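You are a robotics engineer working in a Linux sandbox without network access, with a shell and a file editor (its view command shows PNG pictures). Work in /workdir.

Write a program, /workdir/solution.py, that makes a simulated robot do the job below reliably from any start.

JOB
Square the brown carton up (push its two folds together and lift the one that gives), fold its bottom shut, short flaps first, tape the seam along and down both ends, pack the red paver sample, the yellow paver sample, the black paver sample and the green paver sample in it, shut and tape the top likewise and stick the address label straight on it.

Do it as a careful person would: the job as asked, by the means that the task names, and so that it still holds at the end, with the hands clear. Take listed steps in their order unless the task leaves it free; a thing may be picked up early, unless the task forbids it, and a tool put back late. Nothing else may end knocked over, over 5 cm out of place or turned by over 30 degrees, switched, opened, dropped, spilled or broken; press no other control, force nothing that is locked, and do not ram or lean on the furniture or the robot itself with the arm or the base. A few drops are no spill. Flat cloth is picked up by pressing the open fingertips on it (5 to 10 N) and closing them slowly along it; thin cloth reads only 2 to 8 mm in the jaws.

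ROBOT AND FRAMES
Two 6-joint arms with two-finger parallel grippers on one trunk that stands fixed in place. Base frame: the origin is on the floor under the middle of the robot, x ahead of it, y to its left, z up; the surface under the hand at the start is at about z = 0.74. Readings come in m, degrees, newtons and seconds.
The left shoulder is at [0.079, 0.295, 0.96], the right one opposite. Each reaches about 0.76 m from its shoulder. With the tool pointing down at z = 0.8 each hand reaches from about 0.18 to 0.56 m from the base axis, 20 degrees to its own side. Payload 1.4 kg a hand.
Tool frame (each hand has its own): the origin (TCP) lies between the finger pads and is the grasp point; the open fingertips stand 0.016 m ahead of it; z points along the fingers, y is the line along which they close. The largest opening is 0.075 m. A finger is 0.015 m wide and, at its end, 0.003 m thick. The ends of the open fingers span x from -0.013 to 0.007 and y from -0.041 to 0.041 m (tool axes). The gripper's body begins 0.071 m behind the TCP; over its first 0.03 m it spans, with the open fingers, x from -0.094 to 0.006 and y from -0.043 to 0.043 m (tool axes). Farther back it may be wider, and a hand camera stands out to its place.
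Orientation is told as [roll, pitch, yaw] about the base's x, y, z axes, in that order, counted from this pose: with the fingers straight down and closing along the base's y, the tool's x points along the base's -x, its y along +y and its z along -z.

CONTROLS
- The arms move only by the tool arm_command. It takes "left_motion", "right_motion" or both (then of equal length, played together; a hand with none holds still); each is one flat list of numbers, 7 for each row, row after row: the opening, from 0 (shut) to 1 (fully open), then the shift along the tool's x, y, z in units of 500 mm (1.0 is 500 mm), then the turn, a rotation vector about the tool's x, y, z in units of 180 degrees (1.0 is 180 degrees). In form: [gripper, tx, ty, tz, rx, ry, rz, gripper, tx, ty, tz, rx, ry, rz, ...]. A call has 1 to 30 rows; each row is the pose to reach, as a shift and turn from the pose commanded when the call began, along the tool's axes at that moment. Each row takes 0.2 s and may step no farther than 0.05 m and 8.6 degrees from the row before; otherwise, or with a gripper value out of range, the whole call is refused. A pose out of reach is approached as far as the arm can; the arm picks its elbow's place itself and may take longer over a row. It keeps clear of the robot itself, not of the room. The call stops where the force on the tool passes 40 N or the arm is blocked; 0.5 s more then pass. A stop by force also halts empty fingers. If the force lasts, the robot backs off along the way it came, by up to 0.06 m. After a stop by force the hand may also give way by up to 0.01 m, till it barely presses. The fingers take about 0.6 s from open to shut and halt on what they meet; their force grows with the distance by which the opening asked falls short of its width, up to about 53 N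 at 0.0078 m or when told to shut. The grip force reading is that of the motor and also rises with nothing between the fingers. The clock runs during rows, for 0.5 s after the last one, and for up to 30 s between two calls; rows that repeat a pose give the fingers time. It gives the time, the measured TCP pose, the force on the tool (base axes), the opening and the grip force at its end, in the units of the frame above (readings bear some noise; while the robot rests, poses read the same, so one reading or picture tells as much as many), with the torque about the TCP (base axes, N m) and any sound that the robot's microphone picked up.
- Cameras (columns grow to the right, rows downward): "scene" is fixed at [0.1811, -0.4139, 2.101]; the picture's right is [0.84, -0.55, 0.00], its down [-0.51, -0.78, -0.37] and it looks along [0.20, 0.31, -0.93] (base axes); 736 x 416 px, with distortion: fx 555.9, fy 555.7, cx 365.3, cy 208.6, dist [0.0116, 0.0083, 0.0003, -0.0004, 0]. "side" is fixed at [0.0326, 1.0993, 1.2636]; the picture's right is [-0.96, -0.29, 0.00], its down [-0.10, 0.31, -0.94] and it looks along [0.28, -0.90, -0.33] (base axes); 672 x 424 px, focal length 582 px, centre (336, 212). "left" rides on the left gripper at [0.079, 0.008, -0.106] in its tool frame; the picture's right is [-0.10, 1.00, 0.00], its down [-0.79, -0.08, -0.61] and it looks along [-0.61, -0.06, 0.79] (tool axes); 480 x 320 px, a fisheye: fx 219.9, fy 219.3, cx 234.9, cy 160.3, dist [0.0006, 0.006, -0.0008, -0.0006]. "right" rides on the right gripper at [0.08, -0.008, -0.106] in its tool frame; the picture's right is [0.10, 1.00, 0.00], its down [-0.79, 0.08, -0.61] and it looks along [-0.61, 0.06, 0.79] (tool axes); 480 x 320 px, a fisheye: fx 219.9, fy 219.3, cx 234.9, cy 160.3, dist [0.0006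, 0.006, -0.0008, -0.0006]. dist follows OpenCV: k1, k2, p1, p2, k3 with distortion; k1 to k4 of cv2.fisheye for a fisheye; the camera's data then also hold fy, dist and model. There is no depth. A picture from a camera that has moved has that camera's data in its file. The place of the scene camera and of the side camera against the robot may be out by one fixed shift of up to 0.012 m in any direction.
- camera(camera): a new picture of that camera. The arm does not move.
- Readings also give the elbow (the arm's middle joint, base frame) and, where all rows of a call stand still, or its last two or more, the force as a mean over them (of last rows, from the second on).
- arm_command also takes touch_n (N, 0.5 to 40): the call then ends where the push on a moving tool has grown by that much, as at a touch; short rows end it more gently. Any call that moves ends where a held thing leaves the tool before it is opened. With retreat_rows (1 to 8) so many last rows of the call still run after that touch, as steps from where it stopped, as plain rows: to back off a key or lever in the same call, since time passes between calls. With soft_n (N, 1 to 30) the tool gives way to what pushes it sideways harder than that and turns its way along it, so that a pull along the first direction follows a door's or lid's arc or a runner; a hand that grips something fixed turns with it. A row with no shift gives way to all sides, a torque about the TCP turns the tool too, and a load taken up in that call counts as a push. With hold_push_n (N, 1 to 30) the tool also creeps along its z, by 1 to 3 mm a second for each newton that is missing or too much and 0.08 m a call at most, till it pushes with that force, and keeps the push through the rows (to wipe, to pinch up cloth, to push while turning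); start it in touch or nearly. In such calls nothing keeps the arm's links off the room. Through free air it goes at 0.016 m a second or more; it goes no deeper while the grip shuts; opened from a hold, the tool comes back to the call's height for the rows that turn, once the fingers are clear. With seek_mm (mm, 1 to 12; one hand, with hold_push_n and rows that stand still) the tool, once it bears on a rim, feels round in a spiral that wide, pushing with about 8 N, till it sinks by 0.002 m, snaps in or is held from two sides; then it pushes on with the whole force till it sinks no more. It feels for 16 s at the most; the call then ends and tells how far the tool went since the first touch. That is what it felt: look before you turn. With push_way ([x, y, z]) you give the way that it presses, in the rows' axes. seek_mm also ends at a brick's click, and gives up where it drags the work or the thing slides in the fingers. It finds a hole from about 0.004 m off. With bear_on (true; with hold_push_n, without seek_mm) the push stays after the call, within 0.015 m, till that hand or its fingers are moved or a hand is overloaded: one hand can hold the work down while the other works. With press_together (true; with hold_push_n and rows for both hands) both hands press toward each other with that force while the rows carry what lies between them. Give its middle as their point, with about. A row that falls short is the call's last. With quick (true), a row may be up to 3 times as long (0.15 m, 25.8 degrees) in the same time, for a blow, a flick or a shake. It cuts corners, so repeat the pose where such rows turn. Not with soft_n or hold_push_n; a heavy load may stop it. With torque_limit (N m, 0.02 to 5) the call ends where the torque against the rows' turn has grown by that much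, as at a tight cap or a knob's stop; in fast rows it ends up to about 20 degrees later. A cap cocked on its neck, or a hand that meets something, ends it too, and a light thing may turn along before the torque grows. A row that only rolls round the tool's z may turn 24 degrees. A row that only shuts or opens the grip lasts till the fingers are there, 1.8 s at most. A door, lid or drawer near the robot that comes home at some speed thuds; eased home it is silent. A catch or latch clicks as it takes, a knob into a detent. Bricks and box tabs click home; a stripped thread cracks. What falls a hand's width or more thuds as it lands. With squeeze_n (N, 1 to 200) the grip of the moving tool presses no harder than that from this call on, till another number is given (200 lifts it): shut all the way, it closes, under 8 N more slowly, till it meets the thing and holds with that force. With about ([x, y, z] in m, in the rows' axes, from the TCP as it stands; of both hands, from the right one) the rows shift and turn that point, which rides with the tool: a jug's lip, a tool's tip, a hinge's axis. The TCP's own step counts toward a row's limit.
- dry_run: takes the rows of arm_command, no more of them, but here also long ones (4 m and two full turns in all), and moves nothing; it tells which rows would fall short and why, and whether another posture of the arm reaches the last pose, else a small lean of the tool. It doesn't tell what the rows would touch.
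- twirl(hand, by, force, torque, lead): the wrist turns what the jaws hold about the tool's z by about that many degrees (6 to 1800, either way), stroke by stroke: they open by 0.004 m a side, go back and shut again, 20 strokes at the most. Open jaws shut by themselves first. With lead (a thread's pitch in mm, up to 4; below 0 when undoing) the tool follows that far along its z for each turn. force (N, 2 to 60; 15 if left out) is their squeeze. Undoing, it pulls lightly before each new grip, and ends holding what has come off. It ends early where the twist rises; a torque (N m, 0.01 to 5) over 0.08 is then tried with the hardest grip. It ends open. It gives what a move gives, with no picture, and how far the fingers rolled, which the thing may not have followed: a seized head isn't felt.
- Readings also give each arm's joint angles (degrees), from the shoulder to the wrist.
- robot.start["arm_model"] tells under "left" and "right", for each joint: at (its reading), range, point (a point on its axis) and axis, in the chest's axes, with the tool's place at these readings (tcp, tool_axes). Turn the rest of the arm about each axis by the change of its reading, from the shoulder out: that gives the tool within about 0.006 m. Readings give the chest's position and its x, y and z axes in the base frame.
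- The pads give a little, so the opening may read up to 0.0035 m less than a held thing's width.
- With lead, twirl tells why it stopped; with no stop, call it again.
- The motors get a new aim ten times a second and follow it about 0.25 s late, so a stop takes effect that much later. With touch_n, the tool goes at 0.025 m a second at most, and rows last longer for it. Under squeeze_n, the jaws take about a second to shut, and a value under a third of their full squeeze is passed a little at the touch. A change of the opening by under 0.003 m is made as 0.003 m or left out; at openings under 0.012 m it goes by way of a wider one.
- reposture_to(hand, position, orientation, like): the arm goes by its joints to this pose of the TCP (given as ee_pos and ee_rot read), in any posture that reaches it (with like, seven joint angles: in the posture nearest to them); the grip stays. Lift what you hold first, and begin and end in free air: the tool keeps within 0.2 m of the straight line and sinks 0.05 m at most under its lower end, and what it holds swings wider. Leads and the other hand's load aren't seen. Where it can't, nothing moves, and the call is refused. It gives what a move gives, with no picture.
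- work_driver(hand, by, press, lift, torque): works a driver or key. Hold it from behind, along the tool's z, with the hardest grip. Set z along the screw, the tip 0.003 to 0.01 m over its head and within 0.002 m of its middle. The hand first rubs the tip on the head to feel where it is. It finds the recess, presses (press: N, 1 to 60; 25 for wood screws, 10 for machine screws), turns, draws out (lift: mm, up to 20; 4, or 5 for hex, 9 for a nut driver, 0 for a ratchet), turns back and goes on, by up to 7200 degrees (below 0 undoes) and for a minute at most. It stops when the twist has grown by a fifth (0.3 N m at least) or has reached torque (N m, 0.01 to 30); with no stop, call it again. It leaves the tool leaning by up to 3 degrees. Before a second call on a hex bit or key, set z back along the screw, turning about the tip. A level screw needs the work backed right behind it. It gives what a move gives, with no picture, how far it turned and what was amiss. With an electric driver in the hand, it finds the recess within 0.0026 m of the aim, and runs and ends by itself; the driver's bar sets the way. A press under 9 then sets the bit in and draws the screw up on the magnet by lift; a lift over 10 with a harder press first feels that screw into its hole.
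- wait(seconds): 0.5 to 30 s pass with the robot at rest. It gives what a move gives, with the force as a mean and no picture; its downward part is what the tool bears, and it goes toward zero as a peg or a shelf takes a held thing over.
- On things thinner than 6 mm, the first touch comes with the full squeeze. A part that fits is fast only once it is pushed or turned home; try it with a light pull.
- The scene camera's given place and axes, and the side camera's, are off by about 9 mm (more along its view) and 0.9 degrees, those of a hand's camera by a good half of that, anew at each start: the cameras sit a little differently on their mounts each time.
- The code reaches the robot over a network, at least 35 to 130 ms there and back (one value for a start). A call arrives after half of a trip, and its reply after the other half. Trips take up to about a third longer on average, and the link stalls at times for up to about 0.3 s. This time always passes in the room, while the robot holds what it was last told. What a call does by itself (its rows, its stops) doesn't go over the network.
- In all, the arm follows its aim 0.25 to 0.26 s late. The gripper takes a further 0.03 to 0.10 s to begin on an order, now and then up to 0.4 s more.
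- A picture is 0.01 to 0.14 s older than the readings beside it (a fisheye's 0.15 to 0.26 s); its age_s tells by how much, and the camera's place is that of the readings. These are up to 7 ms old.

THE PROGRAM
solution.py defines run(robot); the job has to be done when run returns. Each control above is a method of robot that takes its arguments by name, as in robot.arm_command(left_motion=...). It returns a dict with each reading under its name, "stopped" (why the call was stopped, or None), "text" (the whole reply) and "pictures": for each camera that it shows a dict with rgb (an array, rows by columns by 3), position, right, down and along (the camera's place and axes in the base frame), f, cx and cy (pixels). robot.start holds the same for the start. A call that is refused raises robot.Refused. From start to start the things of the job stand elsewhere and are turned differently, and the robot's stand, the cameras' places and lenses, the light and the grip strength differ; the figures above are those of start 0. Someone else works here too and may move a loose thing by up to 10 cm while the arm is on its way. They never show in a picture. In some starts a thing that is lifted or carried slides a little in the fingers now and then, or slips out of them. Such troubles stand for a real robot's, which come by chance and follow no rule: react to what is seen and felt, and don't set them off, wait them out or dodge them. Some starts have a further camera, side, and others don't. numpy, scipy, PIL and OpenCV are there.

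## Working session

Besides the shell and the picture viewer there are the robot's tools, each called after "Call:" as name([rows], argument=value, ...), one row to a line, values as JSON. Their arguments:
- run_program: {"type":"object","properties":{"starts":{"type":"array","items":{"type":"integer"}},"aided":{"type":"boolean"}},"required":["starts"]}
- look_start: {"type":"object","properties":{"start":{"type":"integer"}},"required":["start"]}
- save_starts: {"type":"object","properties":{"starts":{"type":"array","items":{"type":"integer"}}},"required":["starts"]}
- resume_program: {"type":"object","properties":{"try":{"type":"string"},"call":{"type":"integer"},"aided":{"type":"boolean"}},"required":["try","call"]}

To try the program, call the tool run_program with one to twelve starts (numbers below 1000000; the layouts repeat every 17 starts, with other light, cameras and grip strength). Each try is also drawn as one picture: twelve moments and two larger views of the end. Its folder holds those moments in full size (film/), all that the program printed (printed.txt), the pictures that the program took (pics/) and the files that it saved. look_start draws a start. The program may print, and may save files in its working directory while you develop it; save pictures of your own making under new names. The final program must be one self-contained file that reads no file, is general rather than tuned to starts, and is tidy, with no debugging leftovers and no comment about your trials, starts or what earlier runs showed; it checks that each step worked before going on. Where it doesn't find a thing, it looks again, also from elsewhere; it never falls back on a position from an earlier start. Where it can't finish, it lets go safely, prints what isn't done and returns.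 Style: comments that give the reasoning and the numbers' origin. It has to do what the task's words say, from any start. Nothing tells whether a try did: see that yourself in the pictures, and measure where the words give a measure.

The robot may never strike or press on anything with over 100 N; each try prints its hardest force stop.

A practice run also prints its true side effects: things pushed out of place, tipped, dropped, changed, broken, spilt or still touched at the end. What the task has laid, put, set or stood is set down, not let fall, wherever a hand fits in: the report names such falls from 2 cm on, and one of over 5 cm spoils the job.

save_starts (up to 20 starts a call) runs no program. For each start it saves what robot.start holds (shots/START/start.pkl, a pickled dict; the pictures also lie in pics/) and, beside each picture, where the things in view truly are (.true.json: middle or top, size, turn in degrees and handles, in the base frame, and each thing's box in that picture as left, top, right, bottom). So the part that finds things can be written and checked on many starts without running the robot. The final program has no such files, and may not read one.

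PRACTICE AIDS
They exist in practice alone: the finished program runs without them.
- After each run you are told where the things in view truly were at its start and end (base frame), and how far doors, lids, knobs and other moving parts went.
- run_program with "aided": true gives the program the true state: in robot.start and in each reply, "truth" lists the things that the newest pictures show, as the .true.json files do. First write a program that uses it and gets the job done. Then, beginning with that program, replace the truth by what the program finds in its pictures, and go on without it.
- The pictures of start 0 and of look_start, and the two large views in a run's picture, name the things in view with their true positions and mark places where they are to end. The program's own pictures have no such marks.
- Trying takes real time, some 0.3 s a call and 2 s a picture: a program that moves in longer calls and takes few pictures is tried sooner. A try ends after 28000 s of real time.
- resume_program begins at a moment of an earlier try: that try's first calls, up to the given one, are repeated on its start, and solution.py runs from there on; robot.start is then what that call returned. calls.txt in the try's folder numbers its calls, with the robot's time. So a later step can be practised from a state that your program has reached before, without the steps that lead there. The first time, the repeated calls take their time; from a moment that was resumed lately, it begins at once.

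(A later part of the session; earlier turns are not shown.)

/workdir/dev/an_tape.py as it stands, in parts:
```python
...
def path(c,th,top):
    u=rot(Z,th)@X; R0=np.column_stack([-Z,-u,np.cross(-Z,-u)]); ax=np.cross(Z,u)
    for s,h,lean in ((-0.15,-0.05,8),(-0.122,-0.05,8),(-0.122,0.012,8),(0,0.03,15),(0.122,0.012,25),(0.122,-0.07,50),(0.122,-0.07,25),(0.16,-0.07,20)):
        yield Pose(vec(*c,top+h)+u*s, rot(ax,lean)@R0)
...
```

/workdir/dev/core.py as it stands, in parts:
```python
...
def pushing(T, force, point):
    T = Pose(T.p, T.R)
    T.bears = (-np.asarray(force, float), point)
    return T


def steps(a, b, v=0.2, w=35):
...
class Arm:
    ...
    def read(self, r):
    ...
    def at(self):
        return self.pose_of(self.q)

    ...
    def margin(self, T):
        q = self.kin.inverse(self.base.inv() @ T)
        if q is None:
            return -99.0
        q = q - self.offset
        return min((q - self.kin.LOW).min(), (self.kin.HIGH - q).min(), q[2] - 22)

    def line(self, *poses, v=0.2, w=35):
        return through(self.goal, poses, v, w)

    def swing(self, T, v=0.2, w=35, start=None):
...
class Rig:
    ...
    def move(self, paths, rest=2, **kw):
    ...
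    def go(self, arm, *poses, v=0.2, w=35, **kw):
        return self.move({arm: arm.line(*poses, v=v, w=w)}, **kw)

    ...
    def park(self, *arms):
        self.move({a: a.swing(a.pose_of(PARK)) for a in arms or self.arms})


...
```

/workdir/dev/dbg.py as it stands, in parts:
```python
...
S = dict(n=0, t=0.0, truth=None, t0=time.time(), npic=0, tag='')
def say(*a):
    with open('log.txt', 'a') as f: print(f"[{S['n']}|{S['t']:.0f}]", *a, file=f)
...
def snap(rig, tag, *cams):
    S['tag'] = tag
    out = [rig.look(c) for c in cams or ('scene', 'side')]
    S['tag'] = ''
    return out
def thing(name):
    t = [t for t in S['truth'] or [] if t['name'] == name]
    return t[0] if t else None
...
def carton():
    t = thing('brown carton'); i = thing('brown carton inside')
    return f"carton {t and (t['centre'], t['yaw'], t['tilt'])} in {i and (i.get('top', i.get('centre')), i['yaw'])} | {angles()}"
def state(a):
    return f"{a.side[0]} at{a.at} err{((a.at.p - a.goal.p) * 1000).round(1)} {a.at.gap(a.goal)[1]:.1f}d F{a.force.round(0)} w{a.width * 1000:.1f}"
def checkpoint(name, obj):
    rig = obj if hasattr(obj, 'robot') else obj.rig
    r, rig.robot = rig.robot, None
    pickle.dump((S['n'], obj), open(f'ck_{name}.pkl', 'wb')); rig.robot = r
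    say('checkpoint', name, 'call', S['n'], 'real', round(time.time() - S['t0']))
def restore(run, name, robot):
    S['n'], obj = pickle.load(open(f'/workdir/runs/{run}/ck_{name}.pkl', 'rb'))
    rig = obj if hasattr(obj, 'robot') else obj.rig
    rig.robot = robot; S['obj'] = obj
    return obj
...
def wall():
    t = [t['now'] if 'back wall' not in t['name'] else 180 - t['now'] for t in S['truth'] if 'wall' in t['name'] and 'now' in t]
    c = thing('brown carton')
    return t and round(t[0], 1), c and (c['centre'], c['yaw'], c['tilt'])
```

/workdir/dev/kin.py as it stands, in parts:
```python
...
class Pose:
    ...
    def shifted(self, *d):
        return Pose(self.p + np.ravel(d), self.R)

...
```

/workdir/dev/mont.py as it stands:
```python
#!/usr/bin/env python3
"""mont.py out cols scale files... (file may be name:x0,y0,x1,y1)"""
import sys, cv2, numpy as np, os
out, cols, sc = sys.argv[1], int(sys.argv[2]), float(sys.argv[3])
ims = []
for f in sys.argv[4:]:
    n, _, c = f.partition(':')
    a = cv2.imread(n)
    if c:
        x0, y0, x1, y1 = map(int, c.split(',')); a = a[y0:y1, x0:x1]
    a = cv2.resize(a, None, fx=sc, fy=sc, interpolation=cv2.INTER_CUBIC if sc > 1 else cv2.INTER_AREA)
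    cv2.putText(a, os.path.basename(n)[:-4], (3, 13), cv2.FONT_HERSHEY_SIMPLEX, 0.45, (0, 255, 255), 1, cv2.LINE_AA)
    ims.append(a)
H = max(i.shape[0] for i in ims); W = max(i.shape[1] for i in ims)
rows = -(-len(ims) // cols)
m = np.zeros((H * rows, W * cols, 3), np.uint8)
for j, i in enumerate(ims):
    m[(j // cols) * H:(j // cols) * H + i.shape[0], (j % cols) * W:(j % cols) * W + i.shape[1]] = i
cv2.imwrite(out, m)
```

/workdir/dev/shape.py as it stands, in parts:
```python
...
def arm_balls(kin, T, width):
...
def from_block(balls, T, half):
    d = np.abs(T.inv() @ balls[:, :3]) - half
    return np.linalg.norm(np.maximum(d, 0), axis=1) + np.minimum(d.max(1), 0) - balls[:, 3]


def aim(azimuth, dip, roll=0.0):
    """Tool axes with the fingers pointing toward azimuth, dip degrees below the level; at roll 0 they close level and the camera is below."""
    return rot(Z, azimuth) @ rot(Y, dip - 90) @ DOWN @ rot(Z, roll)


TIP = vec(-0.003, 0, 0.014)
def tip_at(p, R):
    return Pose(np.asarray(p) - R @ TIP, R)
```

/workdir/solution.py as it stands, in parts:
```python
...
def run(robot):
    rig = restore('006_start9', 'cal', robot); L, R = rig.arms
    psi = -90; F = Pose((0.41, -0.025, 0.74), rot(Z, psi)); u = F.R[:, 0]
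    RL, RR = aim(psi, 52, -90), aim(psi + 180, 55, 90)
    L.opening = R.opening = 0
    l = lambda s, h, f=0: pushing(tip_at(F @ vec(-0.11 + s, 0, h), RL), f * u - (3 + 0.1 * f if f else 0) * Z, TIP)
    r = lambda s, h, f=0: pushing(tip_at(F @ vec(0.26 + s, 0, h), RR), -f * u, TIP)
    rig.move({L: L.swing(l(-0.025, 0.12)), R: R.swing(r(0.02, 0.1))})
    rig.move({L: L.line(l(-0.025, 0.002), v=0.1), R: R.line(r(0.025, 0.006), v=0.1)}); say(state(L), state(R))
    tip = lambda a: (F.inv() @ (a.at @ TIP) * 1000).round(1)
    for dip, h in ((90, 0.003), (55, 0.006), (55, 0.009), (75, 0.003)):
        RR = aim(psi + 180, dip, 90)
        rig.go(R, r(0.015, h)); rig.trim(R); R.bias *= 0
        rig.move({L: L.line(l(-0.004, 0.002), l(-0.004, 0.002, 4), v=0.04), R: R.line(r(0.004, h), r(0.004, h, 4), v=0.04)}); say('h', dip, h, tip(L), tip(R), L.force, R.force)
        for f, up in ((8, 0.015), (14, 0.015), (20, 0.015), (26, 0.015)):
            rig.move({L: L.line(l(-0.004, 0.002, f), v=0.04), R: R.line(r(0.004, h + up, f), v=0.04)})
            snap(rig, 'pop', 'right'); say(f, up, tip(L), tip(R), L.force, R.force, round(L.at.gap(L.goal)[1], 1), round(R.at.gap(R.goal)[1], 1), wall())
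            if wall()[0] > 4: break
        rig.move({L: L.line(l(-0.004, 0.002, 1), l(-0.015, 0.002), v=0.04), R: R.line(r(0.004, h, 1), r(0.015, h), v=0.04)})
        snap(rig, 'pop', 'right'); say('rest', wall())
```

```bash
cd /workdir; cat >> dev/dbg.py <<'E'
def truth_blocks(T=None):
    from kin import Pose, rot, Z
    return [(t['name'], Pose(t['centre'], rot(Z, t['yaw'])), np.array(t['size']) / 2) for t in T or S['truth'] if 'size' in t and 'centre' in t and 'carton' not in t['name']]
def clear(arm, T, blocks):
    from shape import arm_balls, from_block
    b = arm_balls(arm.kin, T, arm.opening * 0.075)
    return min((round(float(from_block(b, P, h).min()), 3), n) for n, P, h in blocks), int(arm.margin(T))
E
python - <<'E'
s=open('solution.py').read()
s=s.replace("restore('006_start9', 'cal', robot)","restore('011_start9', 'slid', robot)")
s=s.replace("""    psi = -90; F = Pose((0.41, -0.025, 0.74), rot(Z, psi)); u = F.R[:, 0]
""","""    psi = -90; F = Pose((0.405, -0.09, 0.74), rot(Z, psi)); u = F.R[:, 0]
    blocks = truth_blocks(pickle.load(open('/workdir/runs/011_start9/p044_slid_scene.pk', 'rb'))[1])
    F0 = Pose((0.416, -0.096, 0.74), rot(Z, -76)); H = Pose((0.085, 0, 0.012 + 0.015), rot(Z, 90) @ DOWN)
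    rig.go(R, F0 @ H, pushing(F0 @ H, -6 * Z, TIP), pushing(F @ H, -6 * Z, TIP), F @ H, (F @ H).shifted(0, 0, 0.1), v=0.08)
    snap(rig, 'slid', 'scene'); t = thing('brown carton'); say(t); checkpoint('slid', rig)
    psi = t['yaw']; F = Pose((*t['centre'][:2], 0.74), rot(Z, psi)); u = F.R[:, 0]
""")
s=s.replace("    rig.move({L: L.swing(l(-0.025","    say(clear(L, l(-0.025, 0.002), blocks), clear(R, r(0.02, 0.002), blocks))\n    rig.move({L: L.swing(l(-0.025")
s=s.replace("r(0.02, 0.1)","r(0.02, 0.06)")
s=s.replace("            if wall()[0] > 4: break","            if wall()[0] > 4 or tip(R)[0] - tip(L)[0] < 350: break")
open('solution.py','w').write(s)
E
```

```text
(no output)
```

Call:
resume_program(try="011_start9", call=44, aided=true)

```text
start 9: the program ran to its end; ended at 79 s after 2 calls; force stops 0; side effects: none; picture: runs/014_start9/film.png
truly, at the start (base frame, m): brown carton middle [0.41, -0.025, 0.742], turned -90.0 degrees; paver sample middle [0.312, 0.151, 0.757], turned -53.0 degrees; brown carton inside top [0.368, -0.025, 0.818], turned -90.0 degrees; paver sample middle [0.493, 0.338, 0.757], turned -121.0 degrees; paver sample middle [0.422, 0.204, 0.757], turned -15.0 degrees; paver sample middle [0.299, 0.344, 0.757], turned 126.0 degrees; address label middle [0.53, 0.22, 0.815], turned -90.0 degrees; brown carton left bottom flap middle [0.328, 0.01, 0.748], turned to 0.0 degrees (shut 90.0, open 0.0); brown carton front bottom flap middle [0.324, -0.025, 0.742], turned to 0.0 degrees (shut 90.0, open 0.0); brown carton back bottom flap middle [0.324, -0.175, 0.751], turned to 0.0 degrees (shut 90.0, open 0.0); brown carton left wall middle [0.41, 0.01, 0.748], turned to 2.0 degrees (shut 90.0, open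 0.0); brown carton back wall middle [0.41, -0.175, 0.751], turned to 178.0 degrees (shut 90.0, open 0.0); brown carton left top flap middle [0.492, 0.01, 0.748], turned to 0.0 degrees (shut 90.0, open 0.0); brown carton front top flap middle [0.496, -0.025, 0.742], turned to 0.0 degrees (shut 90.0, open 0.0); label feeder middle [0.556, 0.22, 0.777], turned -90.0 degrees; brown carton back top flap middle [0.496, -0.175, 0.751], turned to 0.0 degrees (shut 90.0, open 0.0)
truly, at the end (base frame, m): paver sample middle [0.312, 0.151, 0.757], turned -53.0 degrees; brown carton inside top [0.371, -0.102, 0.818], turned -77.0 degrees; paver sample middle [0.493, 0.338, 0.757], turned -121.0 degrees; paver sample middle [0.422, 0.204, 0.757], turned -15.0 degrees; paver sample middle [0.299, 0.344, 0.757], turned 126.0 degrees; address label middle [0.53, 0.22, 0.815], turned -90.0 degrees; brown carton back wall middle [0.445, -0.239, 0.751], turned to 178.0 degrees (shut 90.0, open 0.0); brown carton back bottom flap middle [0.361, -0.258, 0.751], turned to 0.0 degrees (shut 90.0, open 0.0); brown carton front bottom flap middle [0.327, -0.112, 0.742], turned to 0.0 degrees (shut 90.0, open 0.0); brown carton left wall middle [0.404, -0.058, 0.748], turned to 2.0 degrees (shut 90.0, open 0.0); brown carton left bottom flap middle [0.323, -0.076, 0.748], turned to 0.0 degrees (shut 90.0, open 0.0); brown carton back top flap middle [0.529, -0.219, 0.751], turned to 0.0 degrees (shut 90.0, open 0.0); brown carton front top flap middle [0.496, -0.073, 0.742], turned to 0.0 degrees (shut 90.0, open 0.0); brown carton left top flap middle [0.484, -0.04, 0.748], turned to 0.0 degrees (shut 90.0, open 0.0); red tape gun middle [0.42, -0.569, 0.769], turned 50.0 degrees; leaflet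 middle [0.799, -0.12, 0.873], turned -90.0 degrees
truly, parts that move: brown carton left bottom flap turns from 90 (shut) to 0 (open) degrees: 0 at the start, 0 to 0 on the way, 0 at the end; brown carton front bottom flap turns from 90 (shut) to 0 (open) degrees: 0 at the start, 0 to 0 on the way, 0 at the end; brown carton back bottom flap turns from 90 (shut) to 0 (open) degrees: 0 at the start, 0 to 0 on the way, 0 at the end; brown carton left wall turns from 90 (shut) to 0 (open) degrees: 2 at the start, 2 to 2 on the way, 2 at the end; brown carton back wall turns from 90 (shut) to 0 (open) degrees: 178 at the start, 178 to 178 on the way, 178 at the end; brown carton left top flap turns from 90 (shut) to 0 (open) degrees: 0 at the start, 0 to 0 on the way, 0 at the end; brown carton front top flap turns from 90 (shut) to 0 (open) degrees: 0 at the start, 0 to 0 on the way, 0 at the end; brown carton back top flap turns from 90 (shut) to 0 (open) degrees: 0 at the start, 0 to 0 on the way, 0 at the end
^^^^^^^^^
  File "solution.py", line 13, in run
    psi = t['yaw']; F = Pose((*t['centre'][:2], 0.74), rot(Z, psi)); u = F.R[:, 0]
          ~^^^^^^^
TypeError: 'NoneType' object is not subscriptable
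```

```bash
cd /workdir; r=$(ls -d runs/* | tail -1); cat $r/log.txt
```

```text
[46|79] None
[46|79] checkpoint slid call 46 real 8
[46|79] Traceback (most recent call last):
  File "/workdir/dev/dbg.py", line 51, in run
    try: f(Spy(robot))
         ~^^^^^^^^^^^^
  File "solution.py", line 13, in run
    psi = t['yaw']; F = Pose((*t['centre'][:2], 0.74), rot(Z, psi)); u = F.R[:, 0]
          ~^^^^^^^
TypeError: 'NoneType' object is not subscriptable

[46|79] checkpoint crash call 46 real 8
[46|79] end real 8
```

```bash
cd /workdir; python - <<'E'
s=open('solution.py').read()
s=s.replace("rig.go(R, F0 @ H, pushing(F0 @ H, -6 * Z, TIP), pushing(F @ H, -6 * Z, TIP), F @ H, (F @ H).shifted(0, 0, 0.1), v=0.08)",
"rig.go(R, F0 @ H, v=0.08); say(state(R)); rig.go(R, pushing(F0 @ H, -8 * Z, TIP)); say(state(R)); rig.go(R, pushing(F @ H, -8 * Z, TIP), v=0.06, w=15); say(state(R)); rig.go(R, F @ H, (F @ H).shifted(0, 0, 0.1), v=0.08)")
s=s.replace("t = thing('brown carton');","t = thing('brown carton inside'); t['centre'] = t['top'] + rot(Z, t['yaw']) @ Y * 0.042;")
open('solution.py','w').write(s)
E
```

```text
(no output)
```

Call:
resume_program(try="011_start9", call=44, aided=true)

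```text
start 9: the program ran to its end; ended at 152 s after 59 calls; force stops 2, the hardest at 40 N; side effects: none; picture: runs/015_start9/film.png
truly, at the start (base frame, m): brown carton middle [0.41, -0.025, 0.742], turned -90.0 degrees; paver sample middle [0.312, 0.151, 0.757], turned -53.0 degrees; brown carton inside top [0.368, -0.025, 0.818], turned -90.0 degrees; paver sample middle [0.493, 0.338, 0.757], turned -121.0 degrees; paver sample middle [0.422, 0.204, 0.757], turned -15.0 degrees; paver sample middle [0.299, 0.344, 0.757], turned 126.0 degrees; address label middle [0.53, 0.22, 0.815], turned -90.0 degrees; brown carton left bottom flap middle [0.328, 0.01, 0.748], turned to 0.0 degrees (shut 90.0, open 0.0); brown carton front bottom flap middle [0.324, -0.025, 0.742], turned to 0.0 degrees (shut 90.0, open 0.0); brown carton back bottom flap middle [0.324, -0.175, 0.751], turned to 0.0 degrees (shut 90.0, open 0.0); brown carton left wall middle [0.41, 0.01, 0.748], turned to 2.0 degrees (shut 90.0, open 0.0); brown carton back wall middle [0.41, -0.175, 0.751], turned to 178.0 degrees (shut 90.0, open 0.0); brown carton left top flap middle [0.492, 0.01, 0.748], turned to 0.0 degrees (shut 90.0, open 0.0); brown carton front top flap middle [0.496, -0.025, 0.742], turned to 0.0 degrees (shut 90.0, open 0.0); label feeder middle [0.556, 0.22, 0.777], turned -90.0 degrees; brown carton back top flap middle [0.496, -0.175, 0.751], turned to 0.0 degrees (shut 90.0, open 0.0)
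truly, at the end (base frame, m): paver sample middle [0.312, 0.151, 0.757], turned -53.0 degrees; brown carton inside top [0.38, -0.101, 0.818], turned -72.0 degrees; paver sample middle [0.493, 0.338, 0.757], turned -121.0 degrees; paver sample middle [0.422, 0.204, 0.757], turned -15.0 degrees; paver sample middle [0.299, 0.344, 0.757], turned 126.0 degrees; address label middle [0.53, 0.22, 0.815], turned -90.0 degrees; brown carton left wall middle [0.409, -0.055, 0.748], turned to 2.0 degrees (shut 90.0, open 0.0); brown carton right wall middle [0.476, -0.265, 0.744], turned to 2.0 degrees (shut 90.0, open 0.0); brown carton right bottom flap middle [0.397, -0.29, 0.744], turned to 0.1 degrees (shut 90.0, open 0.0); brown carton left bottom flap middle [0.331, -0.08, 0.748], turned to 0.0 degrees (shut 90.0, open 0.0); brown carton left top flap middle [0.488, -0.03, 0.748], turned to 0.0 degrees (shut 90.0, open 0.0); brown carton back wall middle [0.465, -0.232, 0.751], turned to 178.0 degrees (shut 90.0, open 0.0); brown carton back bottom flap middle [0.383, -0.258, 0.751], turned to 0.0 degrees (shut 90.0, open 0.0); brown carton front bottom flap middle [0.337, -0.115, 0.742], turned to 0.2 degrees (shut 90.0, open 0.0); brown carton front top flap middle [0.502, -0.063, 0.742], turned to 0.1 degrees (shut 90.0, open 0.0); brown carton back top flap middle [0.547, -0.206, 0.751], turned to 0.0 degrees (shut 90.0, open 0.0)
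truly, parts that move: brown carton left bottom flap turns from 90 (shut) to 0 (open) degrees: 0 at the start, 0 to 0 on the way, 0 at the end; brown carton front bottom flap turns from 90 (shut) to 0 (open) degrees: 0 at the start, 0 to 0.2 on the way, 0.2 at the end; brown carton back bottom flap turns from 90 (shut) to 0 (open) degrees: 0 at the start, 0 to 0 on the way, 0 at the end; brown carton left wall turns from 90 (shut) to 0 (open) degrees: 2 at the start, 2 to 7 on the way, 2 at the end; brown carton back wall turns from 90 (shut) to 0 (open) degrees: 178 at the start, 173 to 178 on the way, 178 at the end; brown carton left top flap turns from 90 (shut) to 0 (open) degrees: 0 at the start, 0 to 0 on the way, 0 at the end; brown carton front top flap turns from 90 (shut) to 0 (open) degrees: 0 at the start, 0 to 0.1 on the way, 0.1 at the end; brown carton back top flap turns from 90 (shut) to 0 (open) degrees: 0 at the start, 0 to 0 on the way, 0 at the end
```

```bash
cd /workdir; r=$(ls -d runs/* | tail -1); cat $r/log.txt
```

```text
[45|76] r at(0.4372 -0.1777 0.7687 | 0.4 -0.4 13.5) err[0.6 0.7 1.7] 0.7d F[-0. -2.  0.] w74.7
[46|78] r at(0.4383 -0.1775 0.7656 | 0.4 -0.6 13.5) err[ 1.8  1.  -1.4] 0.9d F[-2.  1.  7.] w74.7
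[47|80] r at(0.4250 -0.1769 0.7661 | -0.3 -4.4 -0.3) err[20.  -1.9 -0.9] 4.4d F[ 2. -1.  7.] w74.6
[49|83] {'name': 'brown carton inside', 'top': [0.373, -0.104, 0.818], 'size': [0.208, 0.138], 'yaw': -76.0, 'centre': array([ 0.414, -0.094,  0.818])}
[49|83] checkpoint slid call 49 real 12
[49|83] ((0.022, 'paver sample'), 56) ((0.507, 'paver sample'), 0)
[51|90] l at(0.3737 0.0438 0.7538 | -38.2 0.2 13.9) err[-2.4 -1.   0.7] 0.3d F[-3.  0.  0.] w0.0 r at(0.4988 -0.3835 0.7537 | 32.8 -4.6 14.4) err[17.1 -4.6 -3.7] 5.1d F[ 5. -3.  1.] w0.0
[55|97] h 90 0.003 [-112.     0.9    2.8] [261.3   1.8   0.4] [-1.9  2.1  2.6] [ 1.6 -2.8 -0.3]
[57|99] 8 0.015 [-111.     0.7    3.7] [258.9  -2.2  13.2] [-1.3  5.9  4.6] [ 5.  -7.7 -0.9] 0.3 1.1 (2.0, None)
[59|101] 14 0.015 [-110.2    0.9    4.3] [256.4  -2.6  13. ] [-1.2 11.7  4.1] [  7.9 -12.2  -1.8] 0.4 1.5 (2.0, None)
[61|102] 20 0.015 [-108.9    0.7    5. ] [254.1  -2.7  13.2] [-4.5 17.2  5. ] [  4.2 -17.3  -0.3] 0.8 1.9 (7.0, None)
[63|105] rest (2.0, None)
[67|112] ODD arm_command ['stopped: stopped in row 3 (right hand): the force on the tool passed its limit at 40 N (the readings are from after the stop); the commanded pose is now the measured one']
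[67|112] h 55 0.006 [-119.4    0.8    1.8] [269.3  -5.1   4.2] [ 1.4 -0.7  0.4] [-3.6  1.3 -0.1]
[69|113] 8 0.015 [-113.3   -0.2    3.5] [256.5  -3.2  10.2] [-2.   6.6  3.8] [ 2.7 -6.4 -2.2] 1.0 1.6 (2.0, None)
[71|115] 14 0.015 [-110.5   -0.2    4.9] [256.5   5.4   6.1] [-3.2 10.4  1.7] [  7.4 -12.3  -1.9] 1.5 1.2 (2.0, None)
[73|117] 20 0.015 [-107.3   -0.1    6.2] [256.9  14.4   5.8] [-6.5 14.4  2.9] [ -2.7 -11.3  -1.3] 2.3 2.9 (2.0, None)
[75|119] 26 0.015 [-105.3   -0.9    7.1] [255.7  18.8   3.7] [-5.7 20.4  3.9] [  1.2 -18.3   1.3] 2.6 4.0 (2.0, None)
[77|122] rest (2.0, None)
[81|128] h 55 0.009 [-113.4   -0.6    2.7] [259.2   0.6   2.6] [-0.8  1.8  4.1] [ 0.4 -1.8 -1.4]
[83|130] 8 0.015 [-112.1   -0.5    3.3] [257.9   2.4  10.1] [-0.8  5.4  2.9] [11.1 -8.8 -1.7] 0.7 0.7 (2.0, None)
[85|131] 14 0.015 [-110.3   -0.2    4.5] [256.9   5.3   8.2] [-1.5 10.1  1.7] [  2.2 -10.3  -1.9] 1.1 0.9 (2.0, None)
[87|133] 20 0.015 [-106.8    0.9    6.1] [257.4  14.8   4.8] [-4.1 14.3  1.7] [ -1.5 -12.4  -1.2] 2.1 2.9 (2.0, None)
[89|135] 26 0.015 [-104.5    1.     7.3] [256.8  21.4   3.7] [-5.6 18.8  1.4] [  5.1 -19.6  -0.7] 2.7 4.4 (2.0, None)
[91|138] rest (2.0, None)
[92|140] ODD arm_command ['stopped: stopped in row 3 (right hand): the force on the tool passed its limit at 40 N (the readings are from after the stop); the commanded pose is now the measured one']
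[93|142] h 75 0.003 [-112.3    0.6    2.8] [260.6 -12.7   1.3] [-1.4  4.6  4.5] [-2.  -3.6  0.6]
[95|143] 8 0.015 [-111.5    0.5    3.3] [258.7 -12.7   9.2] [-1.4  8.5  3.5] [ 4.8 -8.9 -2.2] 1.5 2.7 (2.0, None)
[97|145] 14 0.015 [-110.5    0.6    3.9] [256.1 -13.2   9. ] [-3.  13.1  3.5] [  9.4 -14.6  -1.5] 1.7 3.0 (2.0, None)
[99|147] 20 0.015 [-109.2    0.6    4.6] [254.  -14.2   9.6] [-3.2 18.2  3.2] [  5.2 -19.2  -2.4] 2.0 3.4 (2.0, None)
[101|148] 26 0.015 [-107.9    0.8    5.8] [251.4 -15.3  10.2] [-4.5 22.7  3.4] [  5.2 -24.9  -2.5] 2.3 4.0 (5.1, None)
[103|152] rest (2.0, None)
[103|152] end real 123
```

```bash
cd /workdir
cat > solution.py <<'E'
import sys
sys.path.insert(0, '/workdir/dev')
from shape import *
from dbg import *
@guarded
def run(robot):
    rig = restore('015_start9', 'slid', robot); L, R = rig.arms
    F = Pose((0.414, -0.094, 0.74), rot(Z, -76))
    RL = Pose(R=aim(0, 52, -90)); RR = Pose(R=aim(90, 68, 0))
    L.opening = R.opening = 0
    l = lambda s, h, f=0: pushing(F @ tip_at(vec(-0.11 + s, 0, h), RL.R), F.R @ vec(f, 0, -(2 + 0.1 * f if f else 0)), TIP)
    r = lambda s, h, f=0: pushing(F @ tip_at(vec(0.26 + s, 0, h), RR.R), F.R @ vec(-f, 0, 0), TIP)
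    tip = lambda a: (F.inv() @ (a.at @ TIP) * 1000).round(1)
    say(L.margin(l(-0.02, 0.1)), R.margin(r(0.02, 0.06)))
    rig.move({L: L.swing(l(-0.025, 0.1)), R: R.swing(r(0.025, 0.06))})
    rig.move({L: L.line(l(-0.025, 0.002), v=0.1), R: R.line(r(0.025, 0.003), v=0.1)}); say(state(L), state(R))
    rig.move({L: L.line(l(-0.004, 0.002), l(-0.004, 0.002, 3), v=0.04), R: R.line(r(0.005, 0.003), r(0.005, 0.003, 3), v=0.04)}); say(tip(L), tip(R))
    F0, F1 = F, Pose((0.41, -0.09, 0.74), rot(Z, -85)); pl, pr = [], []
    for F in steps(F0, F1, 0.05, 8):
        pl.append(l(-0.004, 0.003, 3)); pr.append(r(0.005, 0.004, 3))
    rig.move({L: pl, R: pr}); say(tip(L), tip(R))
    for f, up in ((8, 0.018), (24, 0.018)):
        rig.move({L: L.line(l(-0.004, 0.002, f), v=0.04), R: R.line(r(0.005, up, f), v=0.04)})
        say(f, up, tip(L), tip(R), L.force, R.force)
    snap(rig, 'pop', 'right'); say(wall())
    arc = lambda th, f: r(0.005 - 0.15 * (1 - np.cos(np.radians(th))), 0.15 * np.sin(np.radians(th)) - 0.002, f)
    for th, f in ((15, 12), (30, 5), (50, 3), (70, 2), (90, 2)):
        rig.move({L: L.line(l(-0.004, 0.002, f), v=0.04), R: R.line(arc(th - 10, f + 2), arc(th, f), v=0.06)})
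        snap(rig, 'arc', 'right'); say(th, f, tip(L), tip(R), (R.at.p - R.goal.p).round(4), L.force, R.force, wall())
    rig.go(R, arc(70, 0), arc(50, 0), arc(35, 0), arc(35, 0).shifted(0, -0.03, 0.03), v=0.08)
    snap(rig, 'free', 'right', 'side', 'scene'); say(wall())
    checkpoint('pop', rig)
    th0 = wall()[0] if wall()[0] else 46
    R.opening = 0.8; RV = rot(Y, 18) @ aim(90, 68, 0)
    def vee(th, f=0, out=0.0, up=0.0):
        t = np.radians(th); corner = vec(0.11 + 0.15 * np.cos(t) + 0.003 + out, 0, 0.008 + 0.15 * np.sin(t) + up)
        a = vec(-0.003, 0.031, 0.015); a = a if (RV @ a)[0] < 0 else a * [1, -1, 1]
        return pushing(F @ Pose(corner - vec(0.06, 0, 0) - RV @ a, RV), F.R @ vec(-1.5 if f else 0, 0, -f), TIP)
    rig.go(R, R.goal.shifted(0, 0, 0.06)); rig.go(R, vee(th0, 0, 0.02, 0.05), vee(th0, 0, 0.02, 0.004), vee(th0, 0, 0, 0.004), v=0.08)
    rig.go(R, *[vee(t, 0, 0, 0.002) for t in np.linspace(th0, 88, 6)], vee(92, 6), v=0.06); snap(rig, 'vee', 'side', 'right'); say(state(R), wall())
    rig.go(L, l(-0.03, 0.004), l(-0.12, 0.15))
    for th in (105, 120, 135):
        rig.go(R, vee(th - 7, 4), vee(th, 3), v=0.05); snap(rig, 'over', 'right'); say(th, state(R), wall())
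    snap(rig, 'over', 'side')
    rig.go(R, vee(120, 1), vee(105, 1), vee(90, 0, 0, 0.003), vee(85, 0, 0.02, 0.04), v=0.06)
    snap(rig, 'free', 'right', 'side'); say(wall()); rig.park(); snap(rig, 'free', 'scene'); say(carton())
    checkpoint('sq', rig)
E
```

```text
(no output)
```

Call:
resume_program(try="015_start9", call=49, aided=true)

```text
start 9: the program ran to its end; ended at 142 s after 39 calls; force stops 0; side effects: none; picture: runs/016_start9/film.png
truly, at the start (base frame, m): brown carton middle [0.41, -0.025, 0.742], turned -90.0 degrees; paver sample middle [0.312, 0.151, 0.757], turned -53.0 degrees; brown carton inside top [0.368, -0.025, 0.818], turned -90.0 degrees; paver sample middle [0.493, 0.338, 0.757], turned -121.0 degrees; paver sample middle [0.422, 0.204, 0.757], turned -15.0 degrees; paver sample middle [0.299, 0.344, 0.757], turned 126.0 degrees; address label middle [0.53, 0.22, 0.815], turned -90.0 degrees; brown carton left bottom flap middle [0.328, 0.01, 0.748], turned to 0.0 degrees (shut 90.0, open 0.0); brown carton front bottom flap middle [0.324, -0.025, 0.742], turned to 0.0 degrees (shut 90.0, open 0.0); brown carton back bottom flap middle [0.324, -0.175, 0.751], turned to 0.0 degrees (shut 90.0, open 0.0); brown carton left wall middle [0.41, 0.01, 0.748], turned to 2.0 degrees (shut 90.0, open 0.0); brown carton back wall middle [0.41, -0.175, 0.751], turned to 178.0 degrees (shut 90.0, open 0.0); brown carton left top flap middle [0.492, 0.01, 0.748], turned to 0.0 degrees (shut 90.0, open 0.0); brown carton front top flap middle [0.496, -0.025, 0.742], turned to 0.0 degrees (shut 90.0, open 0.0); label feeder middle [0.556, 0.22, 0.777], turned -90.0 degrees; brown carton back top flap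 middle [0.496, -0.175, 0.751], turned to 0.0 degrees (shut 90.0, open 0.0)
truly, at the end (base frame, m): paver sample middle [0.312, 0.151, 0.757], turned -53.0 degrees; paver sample middle [0.493, 0.338, 0.757], turned -121.0 degrees; paver sample middle [0.422, 0.204, 0.757], turned -15.0 degrees; paver sample middle [0.299, 0.344, 0.757], turned 126.0 degrees; address label middle [0.53, 0.22, 0.815], turned -90.0 degrees; red tape gun middle [0.42, -0.569, 0.769], turned 50.0 degrees
truly, parts that move: brown carton left bottom flap turns from 90 (shut) to 0 (open) degrees: 0 at the start, 0 to 0 on the way, 0 at the end; brown carton front bottom flap turns from 90 (shut) to 0 (open) degrees: 0 at the start, 0 to 0 on the way, 0 at the end; brown carton back bottom flap turns from 90 (shut) to 0 (open) degrees: 0 at the start, 0 to 0 on the way, 0 at the end; brown carton left wall turns from 90 (shut) to 0 (open) degrees: 2 at the start, 2 to 135 on the way, 81.7 at the end; brown carton back wall turns from 90 (shut) to 0 (open) degrees: 178 at the start, 45 to 178 on the way, 98.3 at the end; brown carton left top flap turns from 90 (shut) to 0 (open) degrees: 0 at the start, 0 to 0 on the way, 0 at the end; brown carton front top flap turns from 90 (shut) to 0 (open) degrees: 0 at the start, 0 to 0.3 on the way, 0.3 at the end; brown carton back top flap turns from 90 (shut) to 0 (open) degrees: 0 at the start, 0 to 0 on the way, 0 at the end
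```

```bash
cd /workdir; r=$(ls -d runs/* | tail -1); cat $r/log.txt;  python dev/mont.py v/a.png 3 0.8 $r/p*side.png $r/p*scene.png
```

```text
[49|0] 58.479411668688485 63.02226494336004
[51|90] l at(0.3734 0.0434 0.7535 | -37.9 0.5 13.9) err[-3.  -1.3  0.4] 0.5d F[-4. -1.  1.] w0.0 r at(0.4767 -0.3732 0.7563 | -0.2 -22.8 14.5) err[ 1.5 -0.7  1.4] 0.9d F[-2.  0.  1.] w0.0
[52|92] [-110.     0.8    3.5] [268.5   3.1   3.3]
[53|94] [-113.1   -0.9    3.1] [260.7   5.6   3.5]
[54|96] 8 0.018 [-112.2   -1.3    3.4] [258.1  -3.7  15.4] [-3.6  7.8  2.5] [ 0.4 -6.5 -1.4]
[55|98] 24 0.018 [-108.7   -1.9    5.6] [252.2  -5.7  14.9] [-3.1 22.1  4.3] [  3.  -22.1   0. ]
[56|98] (6.7, None)
[58|100] 15 12 [-111.7   -1.2    3.9] [252.8  -3.2  34.3] [-0.004  0.006 -0.002] [-1.2 10.2  2.2] [  2.3 -12.3  -1.1] (14.1, None)
[60|102] 30 5 [-113.9   -0.9    3. ] [249.3  -0.8  72.4] [-0.    -0.004 -0.001] [-1.3  6.   3. ] [ 1.7 -5.9 -0.1] (9.6, None)
[62|105] 50 3 [-115.9   -0.9    2.5] [234.8   5.1 117.9] [ 0.007 -0.022  0.005] [-4.1  4.9  4.2] [ 1.6 -7.3  1.3] (9.5, None)
[64|107] 70 2 [-118.3   -0.6    1.5] [170.7  -1.8 138.8] [-0.001 -0.004 -0.   ] [-1.6  2.9  2.9] [-0.7 -3.  -0.3] (65.1, None)
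[66|110] 90 2 [-118.3   -0.5    1.5] [114.7  -1.1 150.5] [-0.001  0.     0.003] [-2.   4.2  3.5] [-1.7 -3.6  0.9] (88.5, ([0.41, -0.083, 0.743], -85.0, 1))
[70|114] (31.8, ([0.41, -0.084, 0.742], -85.0, 0))
[70|114] checkpoint pop call 70 real 73
[75|123] r at(0.4071 -0.1753 0.9017 | 18.3 -20.5 -2.4) err[-1.6 -3.7  1.3] 1.1d F[ 2. -2.  7.] w61.1 (90.5, ([0.411, -0.085, 0.743], -85.0, 1))
[78|128] 105 r at(0.4038 -0.1367 0.8951 | 19.7 -20.6 -2.3) err[-2.   1.5 -0.4] 0.5d F[ 1. -0.  2.] w60.5 (106.7, ([0.411, -0.083, 0.742], -85.0, 0))
[80|130] 120 r at(0.4004 -0.1026 0.8775 | 19.1 -20.4 -2.2) err[-2.2 -0.4 -3. ] 0.6d F[ 1. -0.  2.] w60.5 (123.1, ([0.41, -0.083, 0.742], -85.0, 0))
[82|132] 135 r at(0.4003 -0.0732 0.8592 | 19.0 -21.4 -2.5) err[ 0.4 -2.   2.5] 0.7d F[-2. -4.  5.] w60.5 (135.0, ([0.413, -0.074, 0.742], -84.0, 0))
[86|137] (81.7, ([0.413, -0.074, 0.742], -84.0, 0))
[88|141] carton ([0.413, -0.074, 0.742], -84.0, 0) in None | 
[88|141] checkpoint sq call 88 real 120
[88|141] end real 120
```

View /workdir/v/a.png

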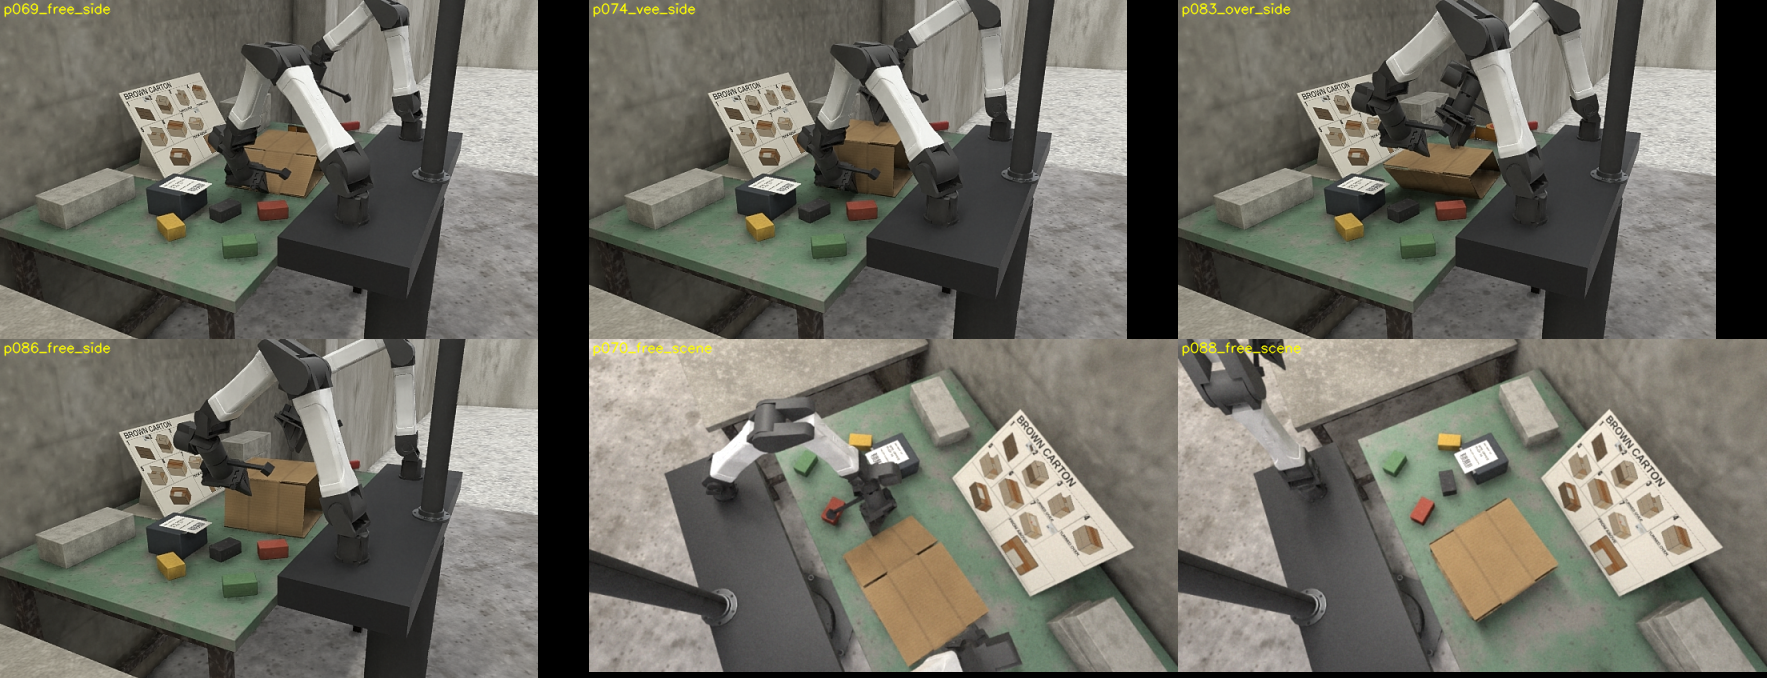

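```bash
cd /workdir; ls; ls dev runs; wc -l dev/*.py solution.py
```

```text
dev
pics
runs
shots
solution.py
start0
v
dev:
__pycache__
an_c.py
an_f.py
an_g.py
an_gun.py
an_j.py
an_k.py
an_kp.py
an_lay.py
an_o.py
an_p.py
an_r.py
an_tab.py
an_tape.py
calib.py
calposes.py
cam.py
core.py
dbg.py
design.py
kin.py
lib0.py
mont.py
reg.py
shape.py

runs:
002_start2
003_start2
003_start5
004_start15
004_start2
004_start5
005_start0
005_start1
005_start12
005_start13
005_start16
005_start3
005_start7
005_start9
006_start9
007_start9
008_start9
009_start9
010_start9
011_start9
012_start9
013_start9
014_start9
015_start9
016_start9
   23 dev/an_c.py
   12 dev/an_f.py
   36 dev/an_g.py
   20 dev/an_gun.py
   47 dev/an_j.py
   43 dev/an_k.py
   16 dev/an_kp.py
   32 dev/an_lay.py
   11 dev/an_o.py
   23 dev/an_p.py
   15 dev/an_r.py
   13 dev/an_tab.py
   16 dev/an_tape.py
   32 dev/calib.py
    3 dev/calposes.py
   81 dev/cam.py
  305 dev/core.py
   88 dev/dbg.py
   44 dev/design.py
  139 dev/kin.py
   86 dev/lib0.py
   19 dev/mont.py
  111 dev/reg.py
   50 dev/shape.py
   47 solution.py
 1312 total
```

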